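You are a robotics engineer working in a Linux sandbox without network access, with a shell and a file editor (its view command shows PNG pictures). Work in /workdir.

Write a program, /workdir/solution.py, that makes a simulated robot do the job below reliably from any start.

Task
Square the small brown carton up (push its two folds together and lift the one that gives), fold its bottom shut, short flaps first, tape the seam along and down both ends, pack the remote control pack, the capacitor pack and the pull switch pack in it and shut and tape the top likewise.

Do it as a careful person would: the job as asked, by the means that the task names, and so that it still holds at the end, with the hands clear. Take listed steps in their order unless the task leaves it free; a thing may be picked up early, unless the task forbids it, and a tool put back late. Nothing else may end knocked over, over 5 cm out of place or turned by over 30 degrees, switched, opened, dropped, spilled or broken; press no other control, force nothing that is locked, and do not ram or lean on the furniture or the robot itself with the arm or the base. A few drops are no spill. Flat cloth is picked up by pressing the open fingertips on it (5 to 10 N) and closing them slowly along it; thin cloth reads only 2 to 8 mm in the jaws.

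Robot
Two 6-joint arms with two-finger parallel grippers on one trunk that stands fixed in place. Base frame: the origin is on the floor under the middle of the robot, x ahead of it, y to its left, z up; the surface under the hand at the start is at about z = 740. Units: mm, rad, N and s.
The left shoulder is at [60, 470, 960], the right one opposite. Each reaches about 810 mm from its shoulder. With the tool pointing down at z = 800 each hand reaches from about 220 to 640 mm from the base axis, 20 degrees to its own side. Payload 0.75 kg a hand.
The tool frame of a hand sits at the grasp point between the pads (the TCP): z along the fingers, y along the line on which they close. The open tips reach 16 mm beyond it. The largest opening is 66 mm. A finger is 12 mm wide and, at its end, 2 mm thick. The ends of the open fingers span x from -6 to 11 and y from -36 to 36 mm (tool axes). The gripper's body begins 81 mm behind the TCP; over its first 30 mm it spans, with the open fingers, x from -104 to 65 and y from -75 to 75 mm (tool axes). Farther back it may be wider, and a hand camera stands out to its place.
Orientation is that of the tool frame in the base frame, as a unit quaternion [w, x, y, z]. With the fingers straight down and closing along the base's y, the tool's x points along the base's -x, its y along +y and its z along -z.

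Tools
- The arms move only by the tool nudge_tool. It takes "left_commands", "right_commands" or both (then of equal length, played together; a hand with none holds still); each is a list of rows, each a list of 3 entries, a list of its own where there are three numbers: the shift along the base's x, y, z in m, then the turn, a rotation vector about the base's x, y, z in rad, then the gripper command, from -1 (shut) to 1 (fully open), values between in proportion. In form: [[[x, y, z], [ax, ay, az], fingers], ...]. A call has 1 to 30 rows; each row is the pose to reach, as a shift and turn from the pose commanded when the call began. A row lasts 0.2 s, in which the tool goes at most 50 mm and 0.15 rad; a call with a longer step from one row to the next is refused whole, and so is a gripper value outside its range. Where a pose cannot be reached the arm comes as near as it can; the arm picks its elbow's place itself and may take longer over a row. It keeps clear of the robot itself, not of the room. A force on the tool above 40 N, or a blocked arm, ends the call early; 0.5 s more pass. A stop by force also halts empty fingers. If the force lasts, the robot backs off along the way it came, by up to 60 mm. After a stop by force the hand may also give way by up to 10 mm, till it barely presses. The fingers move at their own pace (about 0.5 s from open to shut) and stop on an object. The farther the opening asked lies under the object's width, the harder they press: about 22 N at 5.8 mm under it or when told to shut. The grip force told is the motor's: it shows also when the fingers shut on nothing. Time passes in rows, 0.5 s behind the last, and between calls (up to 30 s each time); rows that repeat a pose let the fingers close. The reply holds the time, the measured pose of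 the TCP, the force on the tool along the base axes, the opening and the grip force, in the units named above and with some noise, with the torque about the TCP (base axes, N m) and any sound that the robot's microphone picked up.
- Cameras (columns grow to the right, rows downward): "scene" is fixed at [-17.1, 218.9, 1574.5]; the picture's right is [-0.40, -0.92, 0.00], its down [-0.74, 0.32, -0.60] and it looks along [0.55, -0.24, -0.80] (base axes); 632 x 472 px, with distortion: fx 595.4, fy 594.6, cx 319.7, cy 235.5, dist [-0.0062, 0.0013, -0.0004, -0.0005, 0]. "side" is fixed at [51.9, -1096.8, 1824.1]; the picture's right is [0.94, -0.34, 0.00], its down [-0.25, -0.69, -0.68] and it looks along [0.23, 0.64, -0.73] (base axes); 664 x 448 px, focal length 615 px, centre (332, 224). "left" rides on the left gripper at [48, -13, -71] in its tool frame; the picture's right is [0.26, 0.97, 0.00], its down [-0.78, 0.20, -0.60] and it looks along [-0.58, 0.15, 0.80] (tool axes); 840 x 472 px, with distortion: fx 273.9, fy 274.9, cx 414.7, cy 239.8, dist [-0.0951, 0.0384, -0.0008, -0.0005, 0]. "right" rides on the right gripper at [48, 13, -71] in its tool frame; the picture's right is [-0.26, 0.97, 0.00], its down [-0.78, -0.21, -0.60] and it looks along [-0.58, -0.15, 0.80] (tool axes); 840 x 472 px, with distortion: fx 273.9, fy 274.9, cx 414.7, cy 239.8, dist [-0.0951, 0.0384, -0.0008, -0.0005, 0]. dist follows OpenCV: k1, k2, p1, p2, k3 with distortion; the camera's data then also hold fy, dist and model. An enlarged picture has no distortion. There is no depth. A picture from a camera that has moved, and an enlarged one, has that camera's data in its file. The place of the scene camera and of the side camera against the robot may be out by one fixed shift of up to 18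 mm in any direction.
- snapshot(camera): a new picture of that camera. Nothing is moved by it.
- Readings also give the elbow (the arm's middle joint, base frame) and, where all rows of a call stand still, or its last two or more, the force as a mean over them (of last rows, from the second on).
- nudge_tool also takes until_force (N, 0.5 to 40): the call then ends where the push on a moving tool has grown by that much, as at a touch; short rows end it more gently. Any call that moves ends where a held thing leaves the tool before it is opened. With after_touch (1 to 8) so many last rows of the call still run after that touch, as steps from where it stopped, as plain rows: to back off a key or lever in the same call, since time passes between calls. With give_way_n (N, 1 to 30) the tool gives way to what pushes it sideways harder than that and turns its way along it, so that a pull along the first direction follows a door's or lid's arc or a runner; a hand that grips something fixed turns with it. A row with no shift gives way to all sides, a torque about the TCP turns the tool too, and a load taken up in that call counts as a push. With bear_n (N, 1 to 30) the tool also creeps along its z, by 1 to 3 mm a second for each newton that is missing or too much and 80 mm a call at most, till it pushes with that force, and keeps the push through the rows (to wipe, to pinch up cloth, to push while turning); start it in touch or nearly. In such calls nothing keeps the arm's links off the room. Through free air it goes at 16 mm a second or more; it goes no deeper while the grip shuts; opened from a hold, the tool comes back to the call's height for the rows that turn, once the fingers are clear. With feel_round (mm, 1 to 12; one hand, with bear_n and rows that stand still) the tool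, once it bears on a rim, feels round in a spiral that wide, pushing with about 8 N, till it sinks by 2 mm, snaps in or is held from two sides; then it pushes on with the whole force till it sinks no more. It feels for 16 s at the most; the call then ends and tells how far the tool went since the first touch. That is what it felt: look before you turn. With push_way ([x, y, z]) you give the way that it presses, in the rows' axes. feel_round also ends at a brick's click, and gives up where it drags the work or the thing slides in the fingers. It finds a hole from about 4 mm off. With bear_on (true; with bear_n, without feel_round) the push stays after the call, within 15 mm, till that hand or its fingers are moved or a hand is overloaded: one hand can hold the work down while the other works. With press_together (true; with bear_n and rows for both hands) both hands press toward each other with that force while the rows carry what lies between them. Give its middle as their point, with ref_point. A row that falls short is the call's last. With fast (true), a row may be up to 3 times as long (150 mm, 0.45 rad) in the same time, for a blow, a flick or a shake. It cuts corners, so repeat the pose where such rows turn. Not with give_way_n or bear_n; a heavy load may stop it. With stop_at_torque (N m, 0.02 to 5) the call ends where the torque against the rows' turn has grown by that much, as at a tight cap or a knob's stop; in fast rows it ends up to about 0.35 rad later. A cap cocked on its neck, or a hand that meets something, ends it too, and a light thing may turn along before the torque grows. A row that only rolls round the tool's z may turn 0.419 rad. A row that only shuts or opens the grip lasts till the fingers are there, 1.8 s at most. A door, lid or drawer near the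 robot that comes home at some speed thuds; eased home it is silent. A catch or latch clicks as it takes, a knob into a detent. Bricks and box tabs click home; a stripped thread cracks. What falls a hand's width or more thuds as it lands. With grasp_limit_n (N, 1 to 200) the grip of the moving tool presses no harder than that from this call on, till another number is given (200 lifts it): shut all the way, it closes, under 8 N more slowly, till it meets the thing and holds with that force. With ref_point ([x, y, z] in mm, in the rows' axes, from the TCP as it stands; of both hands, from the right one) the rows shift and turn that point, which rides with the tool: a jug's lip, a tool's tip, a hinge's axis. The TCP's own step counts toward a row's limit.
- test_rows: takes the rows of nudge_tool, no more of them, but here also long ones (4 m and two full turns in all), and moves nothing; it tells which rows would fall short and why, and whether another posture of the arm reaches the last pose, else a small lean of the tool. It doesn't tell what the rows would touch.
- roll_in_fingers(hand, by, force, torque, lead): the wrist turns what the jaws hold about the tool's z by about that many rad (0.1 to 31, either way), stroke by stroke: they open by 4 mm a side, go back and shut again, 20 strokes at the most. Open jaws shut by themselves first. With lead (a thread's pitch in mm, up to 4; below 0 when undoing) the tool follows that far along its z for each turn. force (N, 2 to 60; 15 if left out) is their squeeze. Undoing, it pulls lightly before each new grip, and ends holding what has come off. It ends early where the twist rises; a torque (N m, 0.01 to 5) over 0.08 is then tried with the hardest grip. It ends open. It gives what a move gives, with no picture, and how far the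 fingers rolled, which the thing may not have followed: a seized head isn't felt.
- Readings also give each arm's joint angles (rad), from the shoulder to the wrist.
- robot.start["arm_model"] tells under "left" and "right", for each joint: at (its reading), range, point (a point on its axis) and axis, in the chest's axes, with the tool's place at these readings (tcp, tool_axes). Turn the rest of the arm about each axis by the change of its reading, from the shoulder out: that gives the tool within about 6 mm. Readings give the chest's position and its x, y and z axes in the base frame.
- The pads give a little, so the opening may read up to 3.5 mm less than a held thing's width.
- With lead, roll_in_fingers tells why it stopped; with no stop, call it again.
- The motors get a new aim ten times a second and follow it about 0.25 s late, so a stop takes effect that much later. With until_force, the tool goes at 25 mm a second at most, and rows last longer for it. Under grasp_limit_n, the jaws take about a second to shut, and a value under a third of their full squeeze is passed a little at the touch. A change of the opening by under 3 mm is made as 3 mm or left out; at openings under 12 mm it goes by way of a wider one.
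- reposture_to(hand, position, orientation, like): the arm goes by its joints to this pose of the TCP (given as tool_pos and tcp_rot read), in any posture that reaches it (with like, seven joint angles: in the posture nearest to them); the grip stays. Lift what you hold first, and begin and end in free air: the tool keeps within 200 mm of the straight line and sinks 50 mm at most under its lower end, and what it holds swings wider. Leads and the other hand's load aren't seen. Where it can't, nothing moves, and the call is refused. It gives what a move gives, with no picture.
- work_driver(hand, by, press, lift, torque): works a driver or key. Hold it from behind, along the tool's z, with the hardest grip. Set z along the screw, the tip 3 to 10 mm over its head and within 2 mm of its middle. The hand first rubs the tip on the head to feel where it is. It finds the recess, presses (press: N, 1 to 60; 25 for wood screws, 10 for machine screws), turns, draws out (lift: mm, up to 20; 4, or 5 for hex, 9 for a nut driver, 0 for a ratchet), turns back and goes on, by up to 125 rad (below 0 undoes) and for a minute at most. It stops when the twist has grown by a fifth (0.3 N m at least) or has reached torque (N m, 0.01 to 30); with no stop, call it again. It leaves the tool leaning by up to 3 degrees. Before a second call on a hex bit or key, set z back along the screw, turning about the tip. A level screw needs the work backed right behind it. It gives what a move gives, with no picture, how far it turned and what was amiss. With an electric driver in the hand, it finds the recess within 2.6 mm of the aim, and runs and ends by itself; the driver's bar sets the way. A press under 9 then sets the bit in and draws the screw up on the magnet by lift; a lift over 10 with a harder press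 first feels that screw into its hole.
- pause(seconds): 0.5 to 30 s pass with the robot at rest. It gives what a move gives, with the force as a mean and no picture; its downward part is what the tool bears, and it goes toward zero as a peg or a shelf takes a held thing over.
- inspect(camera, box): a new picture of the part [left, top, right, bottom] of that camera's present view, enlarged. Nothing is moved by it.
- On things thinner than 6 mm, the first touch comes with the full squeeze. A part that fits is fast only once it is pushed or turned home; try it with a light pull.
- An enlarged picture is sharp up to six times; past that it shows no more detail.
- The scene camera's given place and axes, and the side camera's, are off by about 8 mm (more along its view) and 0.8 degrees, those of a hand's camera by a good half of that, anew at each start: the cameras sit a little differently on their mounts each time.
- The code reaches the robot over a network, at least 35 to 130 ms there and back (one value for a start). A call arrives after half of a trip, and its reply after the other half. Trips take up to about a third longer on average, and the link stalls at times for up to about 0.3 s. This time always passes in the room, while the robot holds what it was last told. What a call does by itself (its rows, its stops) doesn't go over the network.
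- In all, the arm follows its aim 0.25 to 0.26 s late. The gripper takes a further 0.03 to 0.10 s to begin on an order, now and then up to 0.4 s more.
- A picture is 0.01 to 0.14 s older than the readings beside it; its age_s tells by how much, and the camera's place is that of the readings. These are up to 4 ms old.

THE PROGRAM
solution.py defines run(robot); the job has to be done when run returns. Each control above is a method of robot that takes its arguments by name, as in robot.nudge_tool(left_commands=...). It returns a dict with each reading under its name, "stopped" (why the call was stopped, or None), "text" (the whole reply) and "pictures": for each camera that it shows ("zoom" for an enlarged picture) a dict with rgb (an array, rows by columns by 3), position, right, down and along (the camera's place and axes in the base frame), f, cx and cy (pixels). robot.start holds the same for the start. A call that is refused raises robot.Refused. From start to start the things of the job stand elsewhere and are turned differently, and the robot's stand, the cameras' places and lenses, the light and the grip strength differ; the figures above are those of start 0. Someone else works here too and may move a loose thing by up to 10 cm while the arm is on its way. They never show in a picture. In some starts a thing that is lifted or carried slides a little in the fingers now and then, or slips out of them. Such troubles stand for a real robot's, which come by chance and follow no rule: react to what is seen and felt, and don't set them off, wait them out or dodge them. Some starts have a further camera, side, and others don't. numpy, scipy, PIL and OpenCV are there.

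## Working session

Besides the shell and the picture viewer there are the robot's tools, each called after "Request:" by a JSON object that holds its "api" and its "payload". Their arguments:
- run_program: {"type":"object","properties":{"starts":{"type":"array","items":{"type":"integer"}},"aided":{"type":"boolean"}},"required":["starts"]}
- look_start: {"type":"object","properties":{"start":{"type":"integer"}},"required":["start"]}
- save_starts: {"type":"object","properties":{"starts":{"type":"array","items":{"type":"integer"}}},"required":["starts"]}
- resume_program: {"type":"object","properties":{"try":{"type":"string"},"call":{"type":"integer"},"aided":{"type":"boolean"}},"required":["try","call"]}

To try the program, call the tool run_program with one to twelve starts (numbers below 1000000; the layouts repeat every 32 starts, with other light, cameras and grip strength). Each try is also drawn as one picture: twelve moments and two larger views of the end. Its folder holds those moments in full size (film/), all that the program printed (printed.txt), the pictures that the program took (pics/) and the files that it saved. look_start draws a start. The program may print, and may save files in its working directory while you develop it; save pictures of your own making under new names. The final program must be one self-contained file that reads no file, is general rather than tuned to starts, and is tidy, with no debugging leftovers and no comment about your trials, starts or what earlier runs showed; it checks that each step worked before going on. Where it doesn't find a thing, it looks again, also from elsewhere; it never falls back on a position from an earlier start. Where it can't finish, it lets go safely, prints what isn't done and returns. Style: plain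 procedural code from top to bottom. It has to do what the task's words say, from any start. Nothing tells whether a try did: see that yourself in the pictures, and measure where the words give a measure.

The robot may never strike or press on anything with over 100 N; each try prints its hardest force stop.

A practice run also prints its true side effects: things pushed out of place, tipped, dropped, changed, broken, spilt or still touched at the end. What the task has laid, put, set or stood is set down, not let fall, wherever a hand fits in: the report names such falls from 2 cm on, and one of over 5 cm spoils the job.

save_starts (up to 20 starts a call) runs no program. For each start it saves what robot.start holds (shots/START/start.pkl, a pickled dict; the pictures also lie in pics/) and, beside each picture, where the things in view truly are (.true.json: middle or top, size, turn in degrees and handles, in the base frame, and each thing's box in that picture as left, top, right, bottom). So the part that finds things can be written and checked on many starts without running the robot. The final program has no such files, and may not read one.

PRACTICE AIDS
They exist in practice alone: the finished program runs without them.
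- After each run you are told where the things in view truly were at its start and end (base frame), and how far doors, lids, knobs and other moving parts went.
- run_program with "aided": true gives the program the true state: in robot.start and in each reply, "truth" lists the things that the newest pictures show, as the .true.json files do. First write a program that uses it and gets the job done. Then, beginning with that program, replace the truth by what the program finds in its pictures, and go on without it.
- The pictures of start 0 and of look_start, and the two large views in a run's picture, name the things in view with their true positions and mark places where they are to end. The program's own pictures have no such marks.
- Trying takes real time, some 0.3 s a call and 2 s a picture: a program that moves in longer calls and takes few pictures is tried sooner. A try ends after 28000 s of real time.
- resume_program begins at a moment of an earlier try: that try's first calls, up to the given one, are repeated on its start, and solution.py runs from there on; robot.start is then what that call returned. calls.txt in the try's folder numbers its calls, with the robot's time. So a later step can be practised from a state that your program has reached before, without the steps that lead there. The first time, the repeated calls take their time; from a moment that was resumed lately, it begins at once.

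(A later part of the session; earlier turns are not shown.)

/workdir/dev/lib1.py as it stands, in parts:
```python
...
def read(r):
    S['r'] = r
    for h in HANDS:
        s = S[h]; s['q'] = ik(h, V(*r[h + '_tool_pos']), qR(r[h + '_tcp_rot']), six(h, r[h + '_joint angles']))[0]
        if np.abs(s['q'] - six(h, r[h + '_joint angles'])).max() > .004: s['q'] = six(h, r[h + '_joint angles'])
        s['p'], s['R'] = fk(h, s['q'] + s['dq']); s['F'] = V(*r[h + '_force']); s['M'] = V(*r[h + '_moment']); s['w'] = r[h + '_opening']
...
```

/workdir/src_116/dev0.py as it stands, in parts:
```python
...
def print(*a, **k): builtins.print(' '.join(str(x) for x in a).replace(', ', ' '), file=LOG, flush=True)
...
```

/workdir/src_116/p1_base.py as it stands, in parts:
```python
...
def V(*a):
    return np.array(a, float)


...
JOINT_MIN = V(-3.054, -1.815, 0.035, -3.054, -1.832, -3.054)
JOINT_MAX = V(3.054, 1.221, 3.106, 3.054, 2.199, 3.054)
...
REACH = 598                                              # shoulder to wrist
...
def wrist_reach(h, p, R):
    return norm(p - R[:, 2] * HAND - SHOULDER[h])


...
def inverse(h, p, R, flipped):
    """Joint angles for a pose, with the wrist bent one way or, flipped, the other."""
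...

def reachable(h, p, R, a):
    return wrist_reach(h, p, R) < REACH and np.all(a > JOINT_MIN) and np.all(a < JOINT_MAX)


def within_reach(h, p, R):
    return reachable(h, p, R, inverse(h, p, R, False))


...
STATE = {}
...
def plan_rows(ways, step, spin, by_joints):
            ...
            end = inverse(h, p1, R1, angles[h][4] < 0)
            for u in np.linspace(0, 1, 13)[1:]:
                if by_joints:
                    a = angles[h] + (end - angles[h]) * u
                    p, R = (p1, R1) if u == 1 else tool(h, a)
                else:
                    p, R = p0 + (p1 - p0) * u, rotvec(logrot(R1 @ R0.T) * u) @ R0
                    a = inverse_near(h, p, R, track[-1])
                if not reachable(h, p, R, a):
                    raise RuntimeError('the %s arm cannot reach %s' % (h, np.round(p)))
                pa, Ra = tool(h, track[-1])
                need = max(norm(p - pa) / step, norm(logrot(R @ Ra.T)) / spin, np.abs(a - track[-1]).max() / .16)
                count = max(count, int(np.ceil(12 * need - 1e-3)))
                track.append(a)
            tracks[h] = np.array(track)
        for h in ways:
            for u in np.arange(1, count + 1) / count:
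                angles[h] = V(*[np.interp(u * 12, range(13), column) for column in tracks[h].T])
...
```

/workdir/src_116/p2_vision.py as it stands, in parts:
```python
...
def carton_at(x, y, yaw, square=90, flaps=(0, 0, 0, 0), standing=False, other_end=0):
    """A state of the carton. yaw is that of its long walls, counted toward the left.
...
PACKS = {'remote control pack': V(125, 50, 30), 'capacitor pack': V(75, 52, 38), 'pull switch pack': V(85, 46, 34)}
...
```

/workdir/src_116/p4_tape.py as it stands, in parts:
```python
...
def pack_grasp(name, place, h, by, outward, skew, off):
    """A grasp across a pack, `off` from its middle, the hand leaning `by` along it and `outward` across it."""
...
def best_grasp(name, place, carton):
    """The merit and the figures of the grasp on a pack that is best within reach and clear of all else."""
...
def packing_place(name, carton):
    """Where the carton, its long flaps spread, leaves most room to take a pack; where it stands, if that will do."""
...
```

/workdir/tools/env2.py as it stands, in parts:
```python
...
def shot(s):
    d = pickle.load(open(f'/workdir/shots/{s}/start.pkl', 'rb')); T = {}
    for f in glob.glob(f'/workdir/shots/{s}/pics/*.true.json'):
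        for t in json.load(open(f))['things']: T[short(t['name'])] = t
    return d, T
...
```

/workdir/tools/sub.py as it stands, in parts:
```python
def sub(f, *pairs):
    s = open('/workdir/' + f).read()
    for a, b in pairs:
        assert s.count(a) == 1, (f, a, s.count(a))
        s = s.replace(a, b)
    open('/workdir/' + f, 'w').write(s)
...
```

View /workdir/runs/116_start164/film.png

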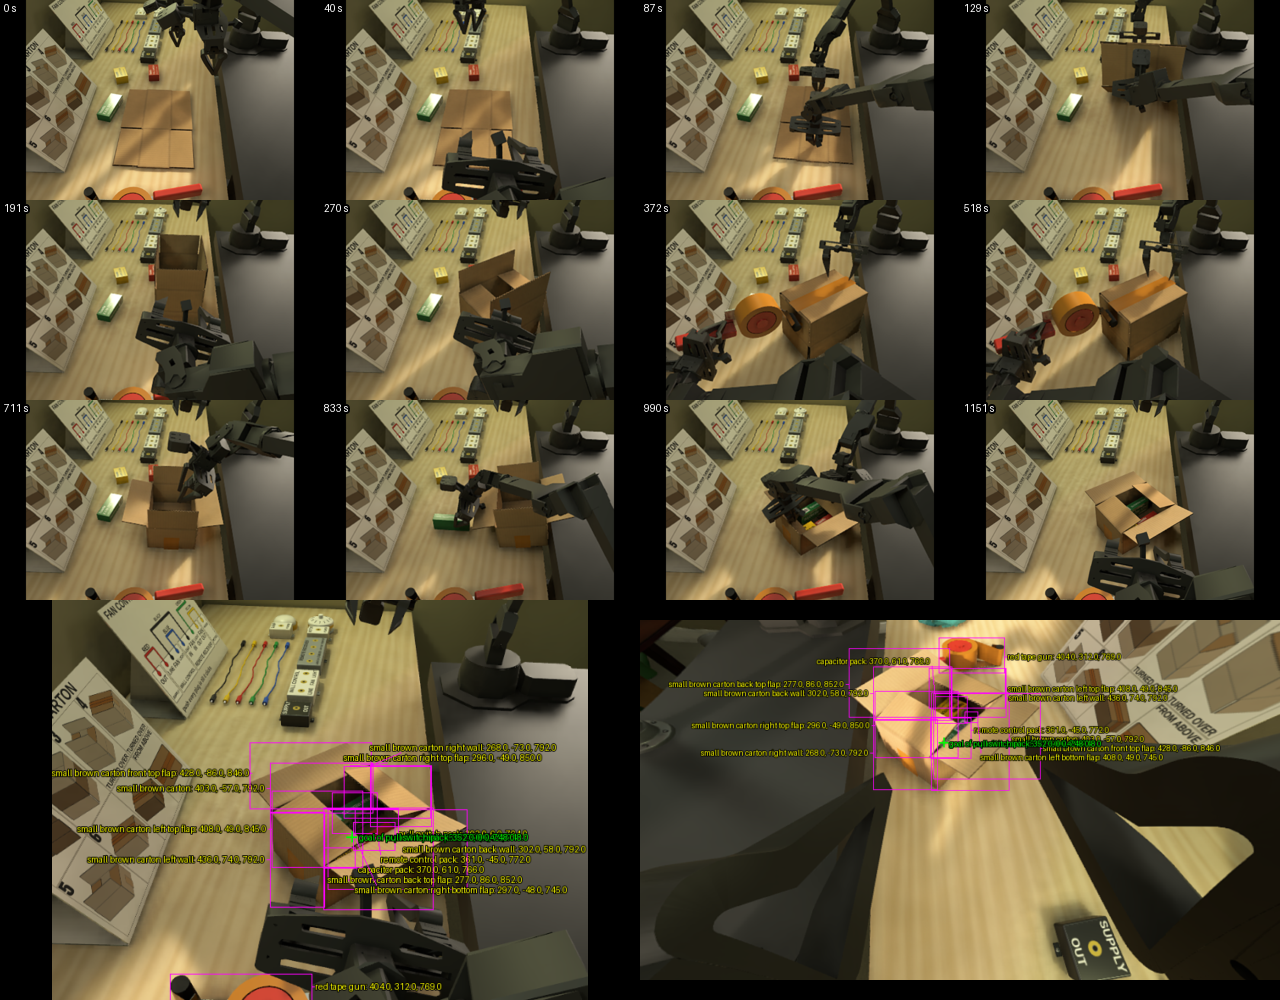

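View /workdir/runs/116_start160/film.png

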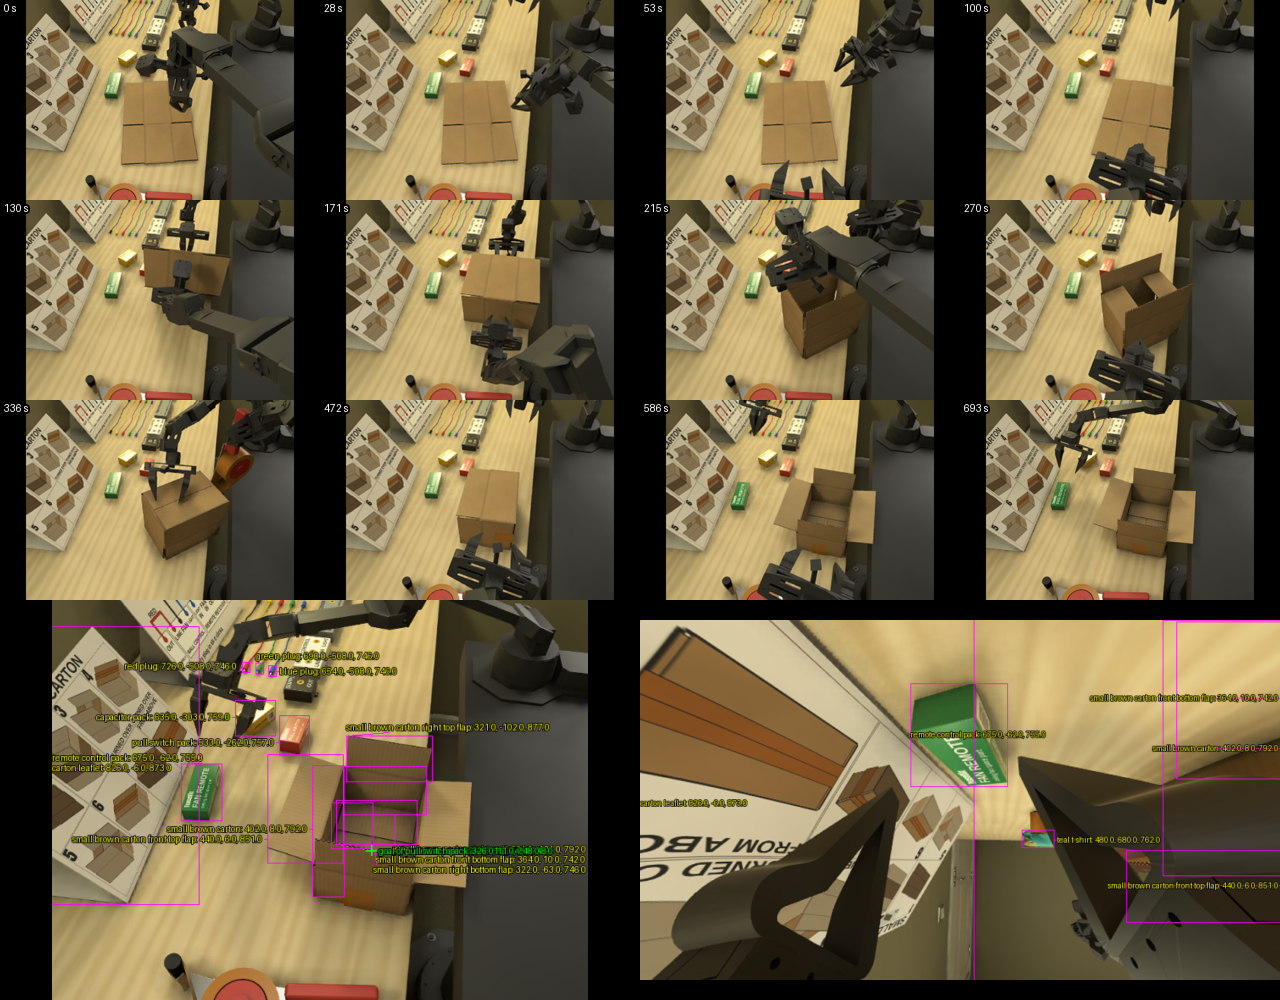

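```bash
cd /workdir; awk '$2>690 && $2<860' runs/116_start164/calls.txt | awk '{printf "%s:%s:%s ", $1,int($2),substr($4,1,4)}'; echo; ls runs/116_start164/pics | grep png | tail -60 | tr '\n' ' '; ls runs/116_start164/film; grep -n "^PACKS" -A3 src/p2_vision.py; grep -n "def fit_pack" -A45 src/p2_vision.py; grep -n "def size_of" -A8 src/p2_vision.py; grep -n "def thing_at" -A16 src/p2_vision.py
```

```text
355:694:paus 356:696:nudg 357:697:nudg 358:699:nudg 359:701:repo 360:701:snap 361:702:nudg 362:704:repo 363:704:snap 364:708:nudg 365:711:repo 366:712:nudg 367:714:repo 368:715:nudg 369:716:nudg 370:717:nudg 371:720:nudg 372:721:nudg 373:722:nudg 374:723:nudg 375:724:nudg 376:727:repo 377:727:snap 378:728:nudg 379:730:repo 380:730:snap 381:734:repo 382:736:nudg 383:736:nudg 384:736:snap 385:738:nudg 386:741:repo 387:743:repo 388:743:snap 389:745:repo 390:745:snap 391:747:repo 392:750:repo 393:750:snap 394:752:repo 395:752:snap 396:754:repo 397:758:repo 398:760:nudg 399:760:nudg 400:760:snap 401:762:nudg 402:763:nudg 403:764:nudg 404:764:nudg 405:765:nudg 406:767:nudg 407:769:nudg 408:774:nudg 409:775:nudg 410:777:nudg 411:778:nudg 412:781:nudg 413:782:nudg 414:784:repo 415:784:snap 416:785:repo 417:785:snap 418:787:repo 419:788:snap 420:789:repo 421:789:snap 422:790:repo 423:791:snap 424:793:repo 425:793:snap 426:795:repo 427:797:repo 428:797:snap 429:799:repo 430:799:snap 431:801:repo 432:827:repo 433:829:nudg 434:830:nudg 435:830:snap 436:831:nudg 437:832:nudg 438:833:nudg 439:834:nudg 440:834:nudg 441:837:nudg 442:839:nudg 443:845:nudg 444:846:nudg 445:848:nudg 446:849:nudg 447:851:nudg 448:852:nudg 449:854:repo 450:854:snap 451:856:repo 452:856:snap 453:858:repo 454:858:snap 
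248_right.png 262_left.png 264_left.png 266_left.png 268_left.png 272_left.png 280_left.png 283_left.png 323_left.png 325_right.png 327_left.png 329_right.png 337_left.png 339_right.png 354_left.png 357_right.png 372_left.png 375_right.png 390_left.png 394_right.png 407_left.png 410_right.png 425_left.png 428_right.png 432_right.png 436_right.png 438_right.png 442_right.png 444_right.png 449_left.png 464_left.png 466_right.png 468_right.png 470_right.png 473_right.png 475_right.png 478_right.png 480_right.png 485_left.png 501_left.png 503_right.png 505_right.png 509_right.png 524_left.png 527_right.png 529_right.png 532_right.png 546_left.png 549_right.png 552_right.png 567_left.png 570_right.png 585_left.png 588_right.png 603_left.png 606_right.png 621_left.png 624_right.png 639_left.png 642_right.png 00_0s.png
01_40s.png
02_87s.png
03_129s.png
04_191s.png
05_270s.png
06_372s.png
07_518s.png
08_711s.png
09_833s.png
10_990s.png
11_1151s.png
323:PACKS = {'remote control pack': V(125, 50, 30), 'capacitor pack': V(75, 52, 38), 'pull switch pack': V(85, 46, 34)}
324-COLOURS = {'remote control pack': V(-.6, .5, .1), 'capacitor pack': V(.1, .4, -.5),
325-           'pull switch pack': V(.6, -.75, .15), GUN: V(.6, -.35, -.25)}
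326-FLAT, ON_SIDE, ON_END = PACK_RESTS = 0, 1, 2
479:def fit_pack(name, views, guess, span, rests=PACK_RESTS):
480-    """Where a pack lies, sought at a guess and at the spots of its colour that far round it; None if not shown."""
481-    def merit(fit):
482-        place, met = fit
483-        doubt = .15 * (place[3] != guess[3]) + norm(place[:2] - guess[:2]) / (span + 70) / 10 + (place[0] > FARTHEST)
484-        return met * min(standing_out(views, name, place) / .15, 1) - doubt
485-    spots = coloured_spots(views, name, V(*guess[:2], TABLE + PACKS[name][2] - 8), (span + 70, span + 70))
486-    searches = (PACKS[name][0] / 2, 90, 6), (14, 14, 4), (4, 6, 2)
487-    starts = [((*spot[:2], guess[2], rest), searches) for spot in spots[spots[:, 0] < FARTHEST][:3] for rest in rests]
488-    starts += [(guess, searches[1:]), (guess, ())]
489-    reaches = (9, 5, 3) if len(views) == 1 else (5, 3)
490-    best = max((fit_outline(name, views, *start, reaches, 14, .4) for start in starts), key=merit)
491-    return best[0] if merit(best) > .3 else None
492-
493-
494-def shows_pack(view, carton, name):
495-    """Whether the pack's colour shows inside the open carton, which stands across before the robot."""
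496-    return len(coloured_spots([view], name, carton['middle'] - Z * 12, (64, 100))) > 0
497-
498-
499-def taped_points(views, carton, points):
500-    """At which of these points of the shut carton's middle line a view shows the tape."""
501-    across = points[:, None] + V(-6, 6, -54, 54)[:, None] * carton['across']
502-    tones = np.array([sample(feature(view, BROWN), project(view, across)) for view in views])
503-    return np.any(tones[..., :2].min(2) - np.fmin(tones[..., 2], tones[..., 3]) > .25, 0)
504-
505-
506-def table_edge(views):
507-    """The x at which the table begins, before the robot; its edge may run a little aslant."""
508-    lines, ys = grid(np.arange(120, 330, 3), np.linspace(-.12, .12, 13)), np.linspace(-300, 300, 13)
509-    points = (lines[:, :1] + lines[:, 1:] * ys)[..., None] * X + ys[:, None] * Y + TABLE * Z
510-    light = np.array([[sample(feature(view, LIGHT), project(view, points + X * d)) for view in views] for d in (-3, 3)])
511-    x, slant = lines[np.nansum(np.tanh(light[1] - light[0]), (0, 2)).argmax()]
512-    return x + 150 * abs(slant)
513-
514-
515-# ---------------------------------------------------------------- calibration
516-# The cameras sit loosely and the joints read falsely by some degrees. The open fingers show where a
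517-# hand camera sits; the flat carton, seen from several sides, shows the joints' offsets.
518-
519-OFFSET_SPREAD = np.radians([.8, .4, .5, 2, 1, 2])
520-
521-
522-def finger_outline(view, shape):
523-    """The straight outer, inner and end edges of the open fingers, as pieces in tool axes."""
524-    outer, inner = np.linspace(3, 35, 6)[:, None], np.linspace(4, 50, 7)[:, None]
358:def size_of(name, place):
359-    return PACKS[name][{FLAT: [0, 1, 2], ON_SIDE: [0, 2, 1], ON_END: [1, 2, 0]}[place[3]]]
360-
361-
362-def gun_frame(place):
363-    axes = rz(place[2]) @ ry(place[4]) @ turn(X, place[3])
364-    return V(*place[:2], TABLE - (GUN_HULL @ axes[2]).min()), axes
365-
366-
367:def thing_at(name, place, whole=False):
368-    """The shape on the table of a pack at (x, y, yaw, how it rests) or the gun at (x, y, yaw, roll, pitch)."""
369-    if name == GUN:
370-        middle, axes = gun_frame(place)
371-        return moved(GUN_BULK if whole else HANDLE_AND_ROLL, axes, O, middle)
372-    half = size_of(name, place) / 2
373-    return blocks((V(*place[:2], TABLE + half[2]), place[2], half))
374-
375-
376-def coloured_spots(views, name, middle, span):
377-    """The spots within `span` (x, y) of a point at which most views show a pack's colour, the strongest first."""
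378-    axes = [np.arange(-half, half + 1, 4) for half in span]
379-    points = middle + grid(*axes, [0])
380-    tones = np.array([sample(feature(view, COLOURS[name]), project(view, points)) for view in views])
381-    count = np.isfinite(tones).sum(0)
382-    tones = np.sort(tones - np.median(np.r_[0, tones[np.isfinite(tones)]]), 0)[(count - 1) // 2, range(len(points))]
383-    tones = np.where(count >= min(2, len(views)), tones, 0).reshape(len(axes[0]), -1)
```

```bash
cd /workdir; python3 - <<'E'
from PIL import Image
d='runs/116_start164/pics/'
n=['428_right','432_right','436_right','438_right','442_right','444_right','449_left','466_right','470_right','473_right','478_right','485_left']
W,H=420,236
im=Image.new('RGB',(W*3,H*4))
from PIL import ImageDraw
for i,k in enumerate(n):
    p=Image.open(d+k+'.png').convert('RGB').resize((W,H)); ImageDraw.Draw(p).text((5,5),k,fill=(255,255,0)); im.paste(p,(W*(i%3),H*(i//3)))
im.save('/tmp/m.png')
E
```

```text
(no output)
```

View /tmp/m.png

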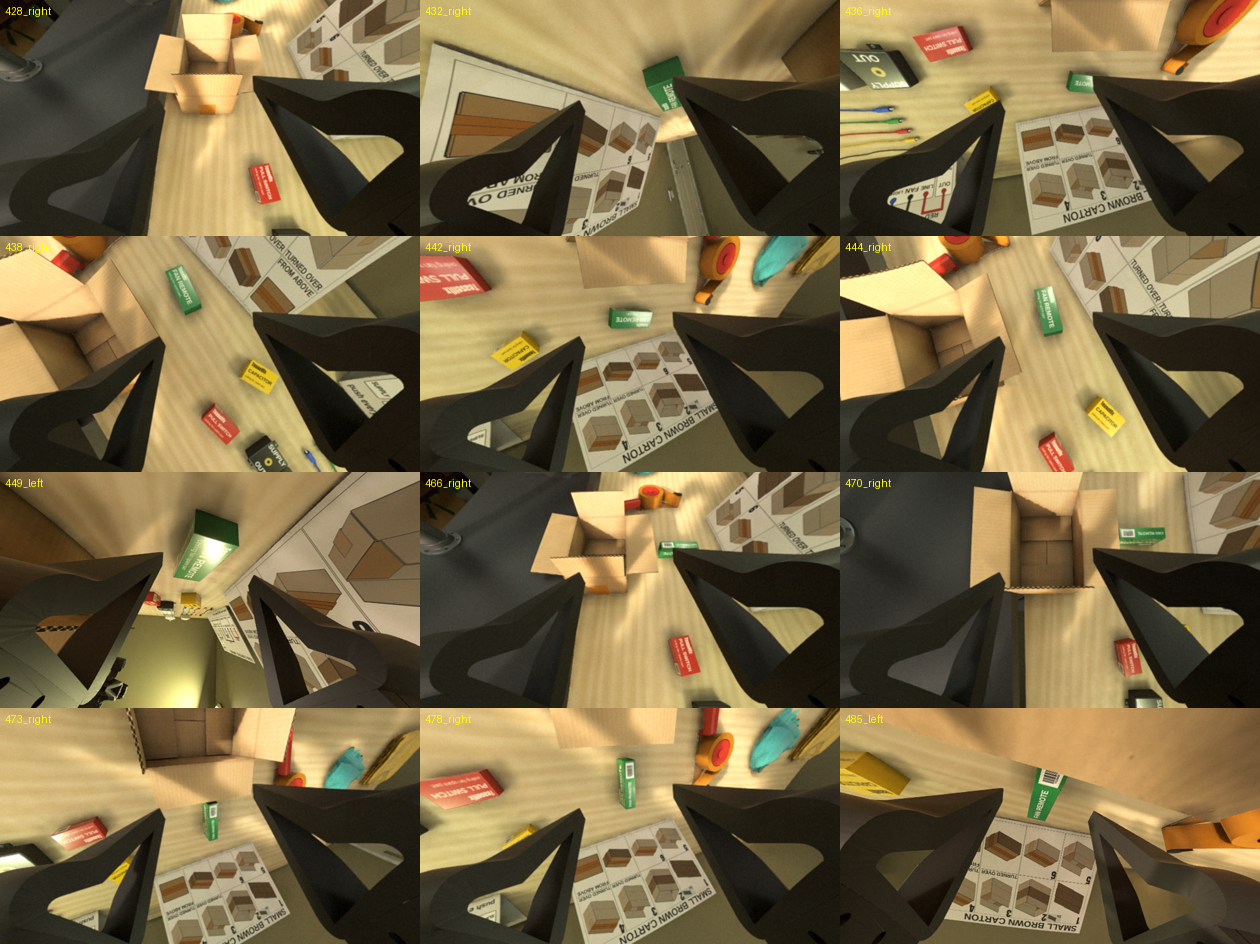

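```bash
cd /workdir; cat src/dev0.py src/dev1.py src/x3.py; ls src; tail -5 runs/115_start152/log.txt; ls runs/115_start152
```

```text
# ---- dev hooks (not in the final program)
import builtins, pickle, time, copy
LOG = open('log.txt', 'w')
def print(*a, **k): builtins.print(' '.join(str(x) for x in a).replace(', ', ' '), file=LOG, flush=True)
DEV = dict(n=0, T={}, seen=[], pics=[], clock=0, t0=time.time())
def _short(n): return n.replace('small brown carton', 'c').replace(' flap', '')
def _truth(r):
    if 'truth' in r:
        for t in r['truth']: DEV['T'][_short(t['name'])] = t
        DEV['seen'] = [_short(t['name']) for t in r['truth']]
    if 'clock' in r: DEV['clock'] = r['clock']
_call = call
def call(name, **k):
    r = _call(name, **k); DEV['n'] += 1; _truth(r)
    if r.get('stopped'): print('   STOP', DEV['n'], str(r['stopped'])[:100])
    for l in r['text'].split('\n'):
        if l.startswith('heard') and l.replace('rip', '').replace('snap', '').strip(', ') != 'heard:': print('   ', DEV['n'], l)
    if name in ('snapshot', 'inspect'):
        pic = next(iter(r['pictures'].values()))
        DEV['pics'].append(dict(n=DEV['n'], cam=k['camera'], meta={a: b for a, b in pic.items() if a != 'rgb'}, arms=copy.deepcopy(ARM), T=dict(DEV['T']), seen=DEV['seen'], tag=DEV.get('tag'), step=DEV.get('step'), gauge=DEV.get('gauge'), state=copy.deepcopy({a: b for a, b in STATE.items() if a not in ('robot', 'views', 'troubles')})))
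    return r
def dump(): pickle.dump(DEV['pics'], open('pics.pkl', 'wb'))
def mark(name):
    pickle.dump((ARM, {k: v for k, v in STATE.items() if k != 'robot'}, {k: v for k, v in DEV.items() if k != 'pics'}), open(name + '.pkl', 'wb')); dump()
    print('MARK', name, 'call', DEV['n'], 't', round(DEV['clock']), 'real', round(time.time() - DEV['t0']))
def resume(robot, f):
    a, s, d = pickle.load(open('/workdir/runs/' + f, 'rb'))
    for h in HANDS: ARM[h].update(a[h])
    STATE.update(s, robot=robot); DEV.update(d, t0=time.time())
    if 'left_tool_pos' in robot.start: take_readings(robot.start)
def f0(v): return np.round(np.asarray(v, float)).astype(int).tolist()
def f1(v): return np.round(np.asarray(v, float), 1).tolist()
# ---- dev: truth logs, marks at each step, truth as a fallback for vision
def _c(n): return V(*DEV['T'][n]['centre'])
def true_carton(T=None, seen=None, gauge=None):
    T = T or DEV['T']; c = lambda n: V(*T[n]['centre'])
    try: a, b, f, k = c('c left wall'), c('c right wall'), c('c'), c('c back wall')
    except KeyError: return None
    mid = (a + b + f + k) / 4; t = a - b; t *= np.sign(t[1] + .3*t[0]); yaw = np.degrees(np.arctan2(t[1], t[0])); v = k - f
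    w = V(*T['c left wall']['axis']); standing = abs(w[2]) > .7
    if standing: sq = (np.degrees(np.arctan2(v[1], v[0])) - yaw) % 180
    else: sq = np.degrees(np.arctan2(abs(v[2]), -np.sign(v[2]) * v @ unit(t)))
    if not standing and abs(v[2]) < 20: sq = T['c left wall']['now']
    up = Z if standing else -np.cross(unit(t), Z); ends = {}
    for e in ('top', 'bottom'):
        fl = {n: T[n] for n in T if n.startswith('c ') and n.endswith(e)}
        ends[bool((np.mean([V(*x['pivot']) for x in fl.values()], 0) - mid) @ up > 0)] = fl
    if len(ends) < 2: return None
    other = np.mean([x['now'] for x in ends[False].values()])
    m = carton_at(*mid[:2], yaw, sq, (0,)*4, standing, 90 if other > 45 else 0); hinge = m['shape'][0][0::3]
    flaps = [0]*4
    for n, x in ends[True].items(): flaps[norm(hinge - c({'left': 'c left wall', 'right': 'c right wall', 'front': 'c', 'back': 'c back wall'}[n.split()[1]]), axis=1).argmin()] = x['now']
    g = DEV.get('gauge', O) if gauge is None else gauge
    out = carton_like(m, np.r_[mid[:2] + g[:2], yaw + g[2], sq, flaps]); out['dz'] = mid[2] - m['middle'][2]; out['other'] = [round(x['now']) for x in ends[False].values()]
    return out
def true_thing(name):
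    t = DEV['T'].get('red tape gun' if name == GUN else name)
    return None if t is None else np.r_[V(*t['centre'][:2], t['yaw']) + DEV.get('gauge', O), 0]
def true_gun():
    t = DEV['T']['red tape gun']; s = ARM['left']; c = V(*t['centre']); d = V(*t['handles'][0]) - c
    R0 = s['R'] @ gun_in_hand(40, O)[1]
    def res(w):
        R = rotvec(w) @ R0
        return np.r_[R @ V(-93.6, -16.5, 0) - d, 2*(np.degrees(np.arccos(np.clip(R[2, 2], -1, 1))) - t['tilt']), 80*np.cross(R[:, 0], heading(t['yaw']))[2], .5*w]
    R = rotvec(least_squares(res, V(.01, .01, .01)).x) @ R0
    return s['R'].T @ (c + DEV.get('gauge', O) * (1, 1, 0) - s['p']), s['R'].T @ R
def gun_words(m, g): return 'beta %.0f pry %.1f lean %.1f tcp %s roller %s' % (np.degrees(np.arctan2(g[2, 0], -g[2, 2])), np.degrees(np.arcsin(g[1, 0])), np.degrees(np.arcsin(g[1, 2])), f1(-g.T @ m), f0(m + g @ ROLLER))
_survey = survey
def survey():
    ok = _survey()
    if ok and DEV['T']:
        t = true_carton(gauge=O) or STATE['carton']; DEV['gauge'] = STATE['carton']['fit'][:3] - t['fit'][:3]
        print('survey', f0(STATE['carton']['fit'][:3]), 'gauge', f1(DEV['gauge']), 'edge', STATE['edge'], *[f0(wrap(p[:4] - true_thing(n), 180)) for n, p in STATE['things'].items() if true_thing(n) is not None])
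    return ok
_see_carton, _fit_carton = see_carton, fit_carton
TRUST = False
def fit_carton(views, guesses):
    c, met = _fit_carton(views, guesses); DEV['met'] = met
    if met <= .6: print('    poor look', f0(c['fit']), round(met, 2))
    return c, met
def see_carton(hands=HANDS):
    new = bool(STATE['guesses']); DEV['tag'] = 'carton'; c = _see_carton(hands); DEV['tag'] = None
    if new:
        t = true_carton() if DEV['T'] else None
        print('    carton', f0(c['fit']), 'm%.2f' % DEV['met'], *(['| off', f0(c['fit'] - t['fit']), 'dz', round(t['dz'])] if t and (np.any(np.abs(c['fit'] - t['fit']) > V(5, 5, 3, 4, 9, 9, 9, 9)) or abs(t['dz']) > 4) else []))
    return c
_see_gun = see_gun_in_hand
def see_gun_in_hand():
    DEV['tag'] = 'gun'; _see_gun(); DEV['tag'] = None
    m, g = STATE['gun']; t = true_gun() if 'red tape gun' in DEV['seen'] else None
    print('    gun', round(np.degrees(np.arctan2(g[2, 0], -g[2, 2]))), f0(-g.T @ m), *(['off', f0((m + g @ ROLLER - t[0] - t[1] @ ROLLER) @ g)] if t else []))
_taped_points = taped_points
def taped_points(views, carton, points):
    r = _taped_points(views, carton, points)
    if len(points) > 5: print('    seam', r.sum())
    else: print('    end', '+-'[int((points[0] - carton['middle']) @ carton['along'] < 0)], ''.join('.#'[int(x)] for x in _taped_points(views, carton, points[0] + (7 - np.arange(14) * 5)[:, None] * Z)))
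    return r
_shows_pack = shows_pack
def shows_pack(view, carton, name):
    r = _shows_pack(view, carton, name); t = DEV['T'].get(name)
    print('    in carton', r, *([f0((V(*t['centre']) - carton['middle']) @ rz(carton['yaw']))] if t else [])); return r
TRACE = open('trace.txt', 'w'); _call1 = call
def call(name, **k):
    import sys
    r = _call1(name, **k); f = sys._getframe(1); where = ''
    while f and not where:
        if f.f_code.co_name == DEV.get('step') or f.f_code.co_name.startswith('tape_'): where = '%s+%d' % (f.f_code.co_name[:12], f.f_lineno - f.f_code.co_firstlineno)
        f = f.f_back
    if where and name != 'snapshot':
        t = true_carton() if DEV['T'] else None; s = '%d %d %s' % (DEV['n'], DEV['clock'], where)
        for h in HANDS:
            if h + '_commands' in k or k.get('hand') == h or name == 'pause': s += ' %s%s F%s w%.0f' % (h[0], f0(ARM[h]['p']), f0(ARM[h]['force']), ARM[h]['opening'])
        if t: s += ' c%s z%d' % (f0(t['fit']), round(t['middle'][2] + t['dz']))
        if 'gun' in STATE and 'red tape gun' in DEV['seen'] and t:
            m, g = true_gun(); s += ' rol%s b%.0f' % (f0((ARM['left']['p'] + ARM['left']['R'] @ (m + g @ ROLLER) - t['middle']) @ rz(t['yaw'])), np.degrees(np.arctan2(g[2, 0], -g[2, 2])))
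            P = lambda p, R: f0((p + R @ ARM['left']['push_at'] - t['middle']) @ rz(t['yaw']))
            s += ' pry%.1f mod%s aim%s' % (np.degrees(np.arcsin(g[1, 0])), P(ARM['left']['p'], ARM['left']['R']), P(ARM['left']['aim_p'], ARM['left']['aim_R']))
        if DEV.get('step') == 'fetch_gun' and 'red tape gun' in DEV['seen']: g = DEV['T']['red tape gun']; s += ' GUN%s y%d t%d' % (f0(g['centre']), g['yaw'], g['tilt'])
        s += ' '.join(l[6:] for l in r['text'].split('\n') if l.startswith('heard'))
        builtins.print(s.replace(', ', ' '), file=TRACE, flush=True)
    return r
def _wrap(name):
    f = globals()[name]
    def g(*a, **k):
        DEV['k'] = DEV.get('k', 0) + 1; n = '%02d' % DEV['k']
        pickle.dump((ARM, {k: v for k, v in STATE.items() if k not in ('robot', 'troubles')}, {k: v for k, v in DEV.items() if k != 'pics'}), open(n + '.pkl', 'wb'))
        print(n, name, 'call', DEV['n'], 't', round(DEV['clock']), *[f0(x) if isinstance(x, np.ndarray) else x for x in a if isinstance(x, (np.ndarray, str, int))])
        DEV['step'] = name
        try: return f(*a, **k)
        finally: dump()
    globals()[name] = g
for _n in 'slide_flat open_carton quarter_turn shove drag fold_short_flaps spread_long_flaps fold_long_flaps take_gun run_tape put_gun_back fetch_gun pack lay_down back_off'.split(): _wrap(_n)
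_run = run
def run_from(robot, f, first, last=6, before=None):
    resume(robot, f); STATE['troubles'] = RuntimeError, robot.Refused; DEV['k'] -= 1
    try:
        if before: before()
        for what, step in JOB[first:last]: step()
    except STATE['troubles'] as e: print('Stopped:', e); back_off()
    for h in HANDS: park(h)
_find_thing = find_thing
def find_thing(name, *a, **k):
    try: r = _find_thing(name, *a, **k)
    except RuntimeError: r = None
    t = DEV['T'].get('red tape gun' if name == GUN else name)
    if t and (r is None or name != GUN or STATE.get('gun_astray') or abs(r[3]) > 1): print('    found', name[:4], None if r is None else f0(r), 'true', f0(t['centre']), round(t['yaw']), 't%d' % t.get('tilt', 0))
    if r is None: raise RuntimeError('the %s is not to be seen' % name)
    return r
def run(robot):
    import traceback
    try: main(robot)
    except Exception: print(traceback.format_exc())
    print('END call', DEV['n'], 't', round(DEV['clock']), 'real', round(time.time() - DEV['t0'])); dump()
def main(robot): _run(robot)
def main(robot):
    run_from(robot, '105_start142/03.pkl', 1, 2)
dev0.py
dev1.py
p1_base.py
p2_vision.py
p3_steps.py
p4_tape.py
p5_job.py
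x1.py
x10.py
x2.py
x3.py
x4.py
x5.py
x6.py
x7.py
x8.py
x9.py
01 slide_flat call 43 t 69 [340 70 90]
    carton [346 66 91 1 2 1 -1 -1] m0.94
02 open_carton call 57 t 96 0
    carton [345 -11 91 92 -1 1 4 -5] m0.87
END call 84 t 160 real 183
01.pkl
02.pkl
calls.txt
film
film.png
log.txt
open.txt
pics
pics.pkl
printed.txt
solution.py
trace.txt
```

```bash
cd /workdir; cat > /tmp/e.py <<'E'
exec(open('/workdir/tools/sub.py').read())
sub('src/p1_base.py',
("""def reachable(h, p, R, a):
    return wrist_reach(h, p, R) < REACH and np.all(a > JOINT_MIN) and np.all(a < JOINT_MAX)


def within_reach(h, p, R):
    return reachable(h, p, R, inverse(h, p, R, False))
""",'''def overreach(h, p, R, a):
    """By about how many mm a pose lies beyond the arm's reach or a joint's range; below 0 if within them."""
    return max(wrist_reach(h, p, R) - REACH, *(a - JOINT_MAX) * 300, *(JOINT_MIN - a) * 300)


def within_reach(h, p, R):
    return overreach(h, p, R, inverse(h, p, R, False)) < 0
'''),
("""                if not reachable(h, p, R, a):
                    raise""","""                if overreach(h, p, R, a) > max(0, overreach(h, p0, R0, angles[h]) + .5):
                    raise"""),
("""    if not reachable(h, p, R, a):
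        raise""","""    if overreach(h, p, R, a) > 0:
        raise"""))
E
python /tmp/e.py; grep -n "reachable" src/*.py tools/*.py; cat tools/dry2.py; grep -n "HAND_PARTS" -A3 src/p2_vision.py | head; grep -n "FARTHEST" src/p2_vision.py | head -2
```

```text
"""dry run of src/p*.py over the layouts: worst reach / clearances per call site"""
import sys, traceback, collections
exec(open('/workdir/tools/env2.py').read()); exec(open('/workdir/tools/body.py').read())
HP = {}
def body(h, a, w, tips=True):
    p, R, J, pts = forward(h, a); k = (h, round(w), tips)
    if k not in HP: HP[k] = handpts(h, w, tips)
    P = [p + HP[k] @ R.T, tube(pts[2], pts[3], 36), tube(pts[0], pts[2], 42)]
    if h == 'left' and 'gun' in STATE: P.append(p + (STATE['gun'][0] + GUNPTS @ STATE['gun'][1].T) @ R.T)
    return np.vstack(P)
WORST = collections.OrderedDict(); CUR = {}
def site():
    f = sys._getframe(2); out = []
    while f:
        n = f.f_code.co_filename
        if 'src/p' in n and 'p1_' not in n and f.f_code.co_name not in ('look_from', 'approach', 'work_till', '<lambda>', '<listcomp>', 'bring_to', 'run', 'roll', 'against'): out.append('%s:%d' % (f.f_code.co_name, f.f_lineno))
        f = f.f_back
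    return ' < '.join(out[:2])
def note(s, k, v):
    w = WORST.setdefault(s, {})
    if k not in w or v < w[k][0]: w[k] = (v, CUR['s'])
def check(s, seqs, free):
    n = len(next(iter(seqs.values()))); others = obstacles(GUN if 'gun' in STATE or 'take_gun:5' in s else CUR.get('pack') if s.startswith('grip_pack:') else None) + [CUR['leaf']]
    cart = (STATE['guesses'] or [STATE['carton']])[0]['shape']
    for i in sorted(set(np.linspace(0, n-1, min(n, 12 if free else 7)).astype(int))):
        A = {h: seqs[h][i] if h in seqs else ARM[h]['aim'] for h in HANDS}
        P = {h: body(h, A[h], ARM[h]['opening']) for h in HANDS}
        note(s, 'gap', gap(P['left'][::2], P['right'][::2]))
        for h in seqs:
            q = P[h]; a = A[h]; p, R, J, pts = forward(h, a); st = q[(q[:, 0] < 174) & (abs(q[:, 1]) < 330)]
            if not s.startswith('put_gun_back'): note(s, 'tab', q[:, 2].min() - 740)
            if len(st): note(s, 'stand', st[:, 2].min() - 833)
            if pts[3][0] < 200 and abs(pts[3][1]) < 380: note(s, 'wristz', pts[3][2] - 935)
            note(s, h[0] + 'D', 600 - norm(pts[3] - pts[0]))
            if not free: note(s, h[0] + 'J5', abs(np.degrees(a[4])))
            note(s, h[0] + 'lim', np.degrees(min((a - JOINT_MIN)[[0,1,3,4,5]].min(), (JOINT_MAX - a).min())))
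            low = q[q[:, 2] < 1020]
            if len(low):
                if 'why' in pat and any(x in s for x in pat):
                    for nm, sh in [('cart', cart)] + [('thing%d' % j, o) for j, o in enumerate(others)]:
                        for b in range(len(sh[0])):
                            out = np.abs((low - sh[0][b]) @ sh[1][b]) - sh[2][b]; dd = norm(out.clip(0), axis=1) + out.max(1).clip(None, 0); j = dd.argmin()
                            if dd[j] < 4: print(CUR['s'], s, CUR.get('pack'), h, 'row', i, nm, b, 'd %.1f' % dd[j], 'tool', ((low[j] - p) @ R).round(), 'at', low[j].round(), 'carton', STATE['carton']['fit'][:3].round())
                note(s, 'things', clearance(low, others)); note(s, 'CART' if free else 'cart', clearance(low, [cart]))
def land(h, a, **k):
    set_aim(h, a, **k); ARM[h].update(read=a, p=ARM[h]['aim_p'], R=ARM[h]['aim_R'])
def play(rows, **o):
    s = site(); check(s, {h: [r[0] for r in rows[h]] for h in rows}, False); CUR['t'] += .2*len(next(iter(rows.values()))) + .8
    for h in rows:
        a, g, push = rows[h][-1]; land(h, a, grip=g, push=push); ARM[h]['opening'] = 33*(g+1)
        if g == -1 and ('take_gun' in s or 'gun' in STATE and h == 'left'): ARM[h]['opening'] = 18
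        if g == -1 and s.startswith('grip_pack:'): ARM[h]['opening'] = 49
    if 'tape_' in s or 'against' in s: STATE['heard'] += 'rip' + (' snap' if 'gun' in STATE and CUR.setdefault('rt', 0) > 17 else ''); CUR['rt'] = CUR.get('rt', 0) + 1
    else: CUR['rt'] = 0
def reposture(h, a, trail):
    a0 = ARM[h].get('aim', a)
    if 'carton' in STATE: check(site(), {h: [a0 + (a - a0)*u for u in np.linspace(0, 1, 12)]}, True)
    CUR['t'] += 1.5 + np.abs(a - a0).max()
    land(h, a, command=tool(h, a), trail=trail, trim=np.zeros(6), push=O); return {'stopped': None}
def wait(t): CUR['t'] += t
def snapshot(h): CUR['t'] += .3; CUR['pics'] += 1; return None
DX = V(*eval(os.environ.get('DX', '0,0,0')))
def fit_carton(views, guesses):
    g = guesses[0]
    if CUR.pop('dragged', 0) and g['yaw'] < 60: g = altered(g, slice(3), g['fit'][:3] + DX)
    return g, 1
_drag = drag
def drag(c, place):
    _drag(c, place); CUR['dragged'] = 1
    if place[2] < 60: CUR['log'] += ' T%s' % place.round().astype(int)
def fit_gun(views, guess, *a): return STATE['things'][GUN]
fit_fallen_gun = fit_gun
def fit_pack(name, views, guess, *a): return STATE['things'][name]
def back_off(): raise
def see_gun_in_hand(): carry_gun(*gun_in_hand(48, V(-51, -17, -12.5)))
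def taped_points(views, carton, points): return np.ones(len(points), bool)
def shows_pack(*a): return True
_look_from = look_from
def look_from(*a):
    r = _look_from(*a)
    if not r: print('no look', CUR['s'], sys._getframe(1).f_code.co_name, a[0], a[1].round(), a[2].round())
    return r
_pack = pack
def pack(name, carton): CUR['log'] += ' %s%s' % (carton['fit'][:2].round().astype(int), np.round(best_grasp(name, STATE["things"][name], carton)[0])) + '%s%d/%d/%d/%d' % (best_grasp(name, STATE["things"][name], carton)[1][0], *best_grasp(name, STATE["things"][name], carton)[2:]); CUR['pack'] = name; _pack(name, carton)
_view_of = view_of
def survey():
    d, T = CUR['shot']; th = {GUN: T.get('red tape gun', shot(25)[1]['red tape gun'] if CUR['s'] > 23 else dict(centre=[410, 380], yaw=10)), **{n: T[n] for n in PACKS}}
    STATE.update(carton=carton_at(*flat_truth(T), 2), guesses=[], edge=CUR['edge'], things={n: V(*t['centre'][:2], t['yaw'], *[0] * (1 + (n == GUN))) for n, t in th.items()})
    L = [t for n, t in T.items() if 'leaflet' in n or 'easel' in n]
    CUR['leaf'] = (V(*(L[0]['centre'] if L else (STATE['things']['remote control pack'][0] + 175, STATE['things']['remote control pack'][1] + 70, 873)))[None], (rz(L[0]['yaw'] + 90 if L else 0) @ ry(36))[None], V(3, 210, 164)[None])
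    for h in HANDS: park(h)
    return True
class Rb:
    class Refused(Exception): pass
args = [a for a in sys.argv[1:] if a.isdigit()]; pat = [a for a in sys.argv[1:] if not a.isdigit()]
for s in [int(a) for a in args] or range(25):
    CUR.update(s=s, shot=shot(s), t=0, pics=0, log='', edge=200); Rb.start = CUR['shot'][0]
    try: run(Rb)
    except Exception as e:
        tb = traceback.extract_tb(e.__traceback__); print(s, 'FAIL', repr(e)[:150], ' '.join('%s:%d' % (f.name, f.lineno) for f in tb[-7:]))
    if args: print(s, 'time', round(CUR['t']), 'pics', CUR['pics'], 'turn', turning_place() if 0 else '', 'tape', CUR.get('tp'), CUR['log'])
LIM = dict(gap=25, tab=8, stand=15, wristz=0, lD=18, rD=18, lJ5=18, rJ5=18, llim=4, rlim=4, things=12, CART=15, cart=-1e9 if 'cart' not in pat else 3)
for s, w in WORST.items():
    bad = ['%s %.0f@%d' % (k, *v) for k, v in w.items() if v[0] < LIM[k]]
    if bad and (not [p for p in pat if p not in ('cart', 'why')] or any(p in s for p in pat)): print(s.ljust(44), ' '.join(bad))
7:HAND_PARTS = [(V(-12, 0, -90), V(32, 80, 18)), (V(-8, 0, -150), V(36, 38, 50)), (V(-80, 0, -120), V(40, 26, 32)),
8-              (V(38, 0, -78), V(24, 24, 14))]
9-
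10-
--
57:            parts = parts + [middle + CORNERS * half for middle, half in HAND_PARTS]
58-            shoulder, _, elbow, wrist = forward(h, arm['read'] + arm['offset'])[3][:4]
59-            links = [np.vstack([a + (b - a) * u + CORNERS * 42 for u in np.linspace(0, 1, 6)])
60-                     for a, b in ((shoulder, elbow), (elbow, wrist))]
328:FARTHEST = 740       # the x beyond which no hand gets to a pack
483:        doubt = .15 * (place[3] != guess[3]) + norm(place[:2] - guess[:2]) / (span + 70) / 10 + (place[0] > FARTHEST)
```

```bash
cd /workdir; cat > /tmp/g.py <<'E'
import sys
exec(open('/workdir/tools/env2.py').read())
for s in range(25):
    d,T=shot(s)
    th={n:V(*T[n]['centre'][:2],T[n]['yaw'],0) for n in PACKS}
    STATE.update(things=dict(th),edge=200)
    L=[t for n,t in T.items() if 'leaflet' in n]
    out='%2d L%s '%(s,L[0]['centre'][:2] if L else '')
    for n in PACKS:
        c=carton_at(362,0,90,90,(-77,0,-77,0),True,90)
        pl=packing_place(n,c); c=carton_at(*pl,90,(-77,0,-77,0),True,90)
        m,h,*g=best_grasp(n,th[n],c); p,R=pack_grasp(n,th[n],h,*g)
        out+=' | %s %s m%.0f %s r%.0f'%(th[n][:3].astype(int),h[0],m,np.array(g).astype(int),max(wrist_reach(h,p+d,R) for d in(O,Z*60)))
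        del STATE['things'][n]
    print(out)
E
python3 /tmp/g.py
```

```text
 0 L  | [ 645 -129  -82] r m4 [37 13 12 10] r577 | [ 635 -303 -115] r m12 [22  0  0 12] r545 | [ 533 -262  -92] r m12 [ 22   0   0 -20] r496
 1 L  | [558 -69 -88] r m11 [22  7  0 10] r571 | [ 569 -229  -74] r m12 [22  0  0 12] r558 | [ 455 -309  -99] r m12 [ 22   0   0 -20] r402
 2 L  | [ 560 -170 -112] r m12 [22  0  0 10] r516 | [ 584 -300  -99] r m7 [22  0  0 12] r518 | [ 496 -300  -83] r m12 [ 22   0   0 -20] r459
 3 L  | [608 -99 -98] r m10 [30  7  0 10] r572 | [ 630 -277 -101] r m12 [22  0  0 12] r564 | [ 512 -262  -91] r m12 [ 22   0   0 -20] r477
 4 L  | [ 602  -57 -100] r m9 [37  0 12 10] r568 | [ 609 -261  -67] r m9 [22 13  0 12] r556 | [ 466 -301  -80] r m12 [ 22   0   0 -20] r434
 5 L  | [506 -50 -89] r m12 [22  0  0 10] r558 | [ 541 -272  -97] r m12 [22  0  0 12] r484 | [ 444 -271  -91] r m12 [ 22   0   0 -20] r410
 6 L[701.0, 25.0]  | [526 -18 -98] r m5 [30  0  0 34] r545 | [ 533 -184  -85] r m12 [22  0  0 12] r521 | [ 440 -215 -111] r m12 [ 22   0   0 -20] r412
 7 L  | [564  16 -88] l m9 [37  0 12 10] r571 | [ 598 -169 -100] r m12 [22  0  0 12] r565 | [ 490 -164 -102] r m11 [ 30   0   0 -20] r468
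 8 L  | [571 -67 -87] r m10 [30  7  0 10] r572 | [ 565 -237  -79] r m12 [22  0  0 12] r544 | [ 446 -291  -82] r m12 [ 22   0   0 -20] r415
 9 L  | [ 562  -74 -103] r m11 [22  0  0 10] r573 | [ 568 -217  -89] r m12 [22  0  0 12] r537 | [ 481 -212  -90] r m12 [ 22   0   0 -20] r468
10 L[767.0, 78.0]  | [557  46 -95] l m9 [37  0 12 10] r561 | [ 559 -139  -79] r m12 [22  0  0 12] r572 | [ 468 -195  -74] r m11 [ 30   0   0 -20] r474
11 L[784.0, 137.0]  | [607  70 -99] l m7 [37 13 12 10] r569 | [ 608 -130  -96] r m10 [30  0 12 12] r562 | [ 509 -156  -96] r m11 [ 30   0   0 -20] r496
12 L  | [558 -71 -90] r m11 [30  0  0 10] r573 | [ 596 -249  -61] r m9 [22 13  0 12] r557 | [ 483 -245 -115] r m12 [ 22   0   0 -20] r435
13 L  | [ 582 -145  -66] r m9 [22 13  0 10] r566 | [ 600 -299  -84] r m10 [22  0  0 12] r558 | [ 522 -299  -90] r m12 [ 22   0   0 -20] r478
14 L[720.0, 42.0]  | [494 -55 -92] r m12 [22  0  0 10] r541 | [ 550 -231 -118] r m12 [22  0  0 12] r476 | [ 453 -231  -88] r m12 [ 22   0   0 -20] r436
15 L  | [ 569 -154  -94] r m12 [22  0  0 10] r553 | [ 589 -354 -107] r m1 [22  0  0 12] r505 | [ 507 -351  -84] r m12 [ 22   0   0 -20] r460
16 L  | [588  17 -82] l m8 [37 13  0 10] r570 | [ 578 -189  -88] r m12 [22  0  0 12] r557 | [ 507 -141  -91] r m10 [ 37   0   0 -20] r498
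17 L  | [599 -56 -77] r m5 [37 13 12 22] r572 | [ 602 -240  -60] r m9 [22 13  0 12] r566 | [ 476 -211  -94] r m12 [ 22   0   0 -20] r460
18 L  | [ 618 -110  -73] r m4 [37 13 12 10] r578 | [ 628 -284  -92] r m0 [30  0  0 12] r569 | [ 560 -266  -87] r m12 [ 22   0   0 -20] r526
19 L  | [ 653  -92 -109] r m7 [37  7 12 10] r573 | [ 623 -253  -83] r m11 [22  7  0 12] r566 | [ 515 -290 -105] r m12 [ 22   0   0 -20] r458
20 L  | [623  60 -91] l m6 [37 13 12 22] r569 | [ 623 -115  -88] r m0 [37  0 12 12] r583 | [ 533 -125  -91] r m12 [ 22   0   0 -20] r553
21 L  | [629 -77 -84] r m4 [37 13 12 22] r576 | [ 625 -253  -76] r m9 [22 13  0 12] r558 | [ 506 -250  -81] r m12 [ 22   0   0 -20] r485
22 L  | [583 -15 -80] r m5 [37 13 12 22] r573 | [ 584 -211  -82] r m12 [22  0  0 12] r565 | [ 470 -260  -70] r m12 [ 22   0   0 -20] r460
23 L  | [ 575 -154  -91] r m12 [22  0  0 10] r563 | [ 573 -318  -89] r m12 [22  0  0 12] r521 | [ 469 -361 -107] r m12 [ 22   0   0 -20] r398
24 L  | [573 -40 -91] r m9 [37  0 12 10] r567 | [ 573 -215  -88] r m12 [22  0  0 12] r544 | [ 483 -225  -91] r m12 [ 22   0   0 -20] r463
```

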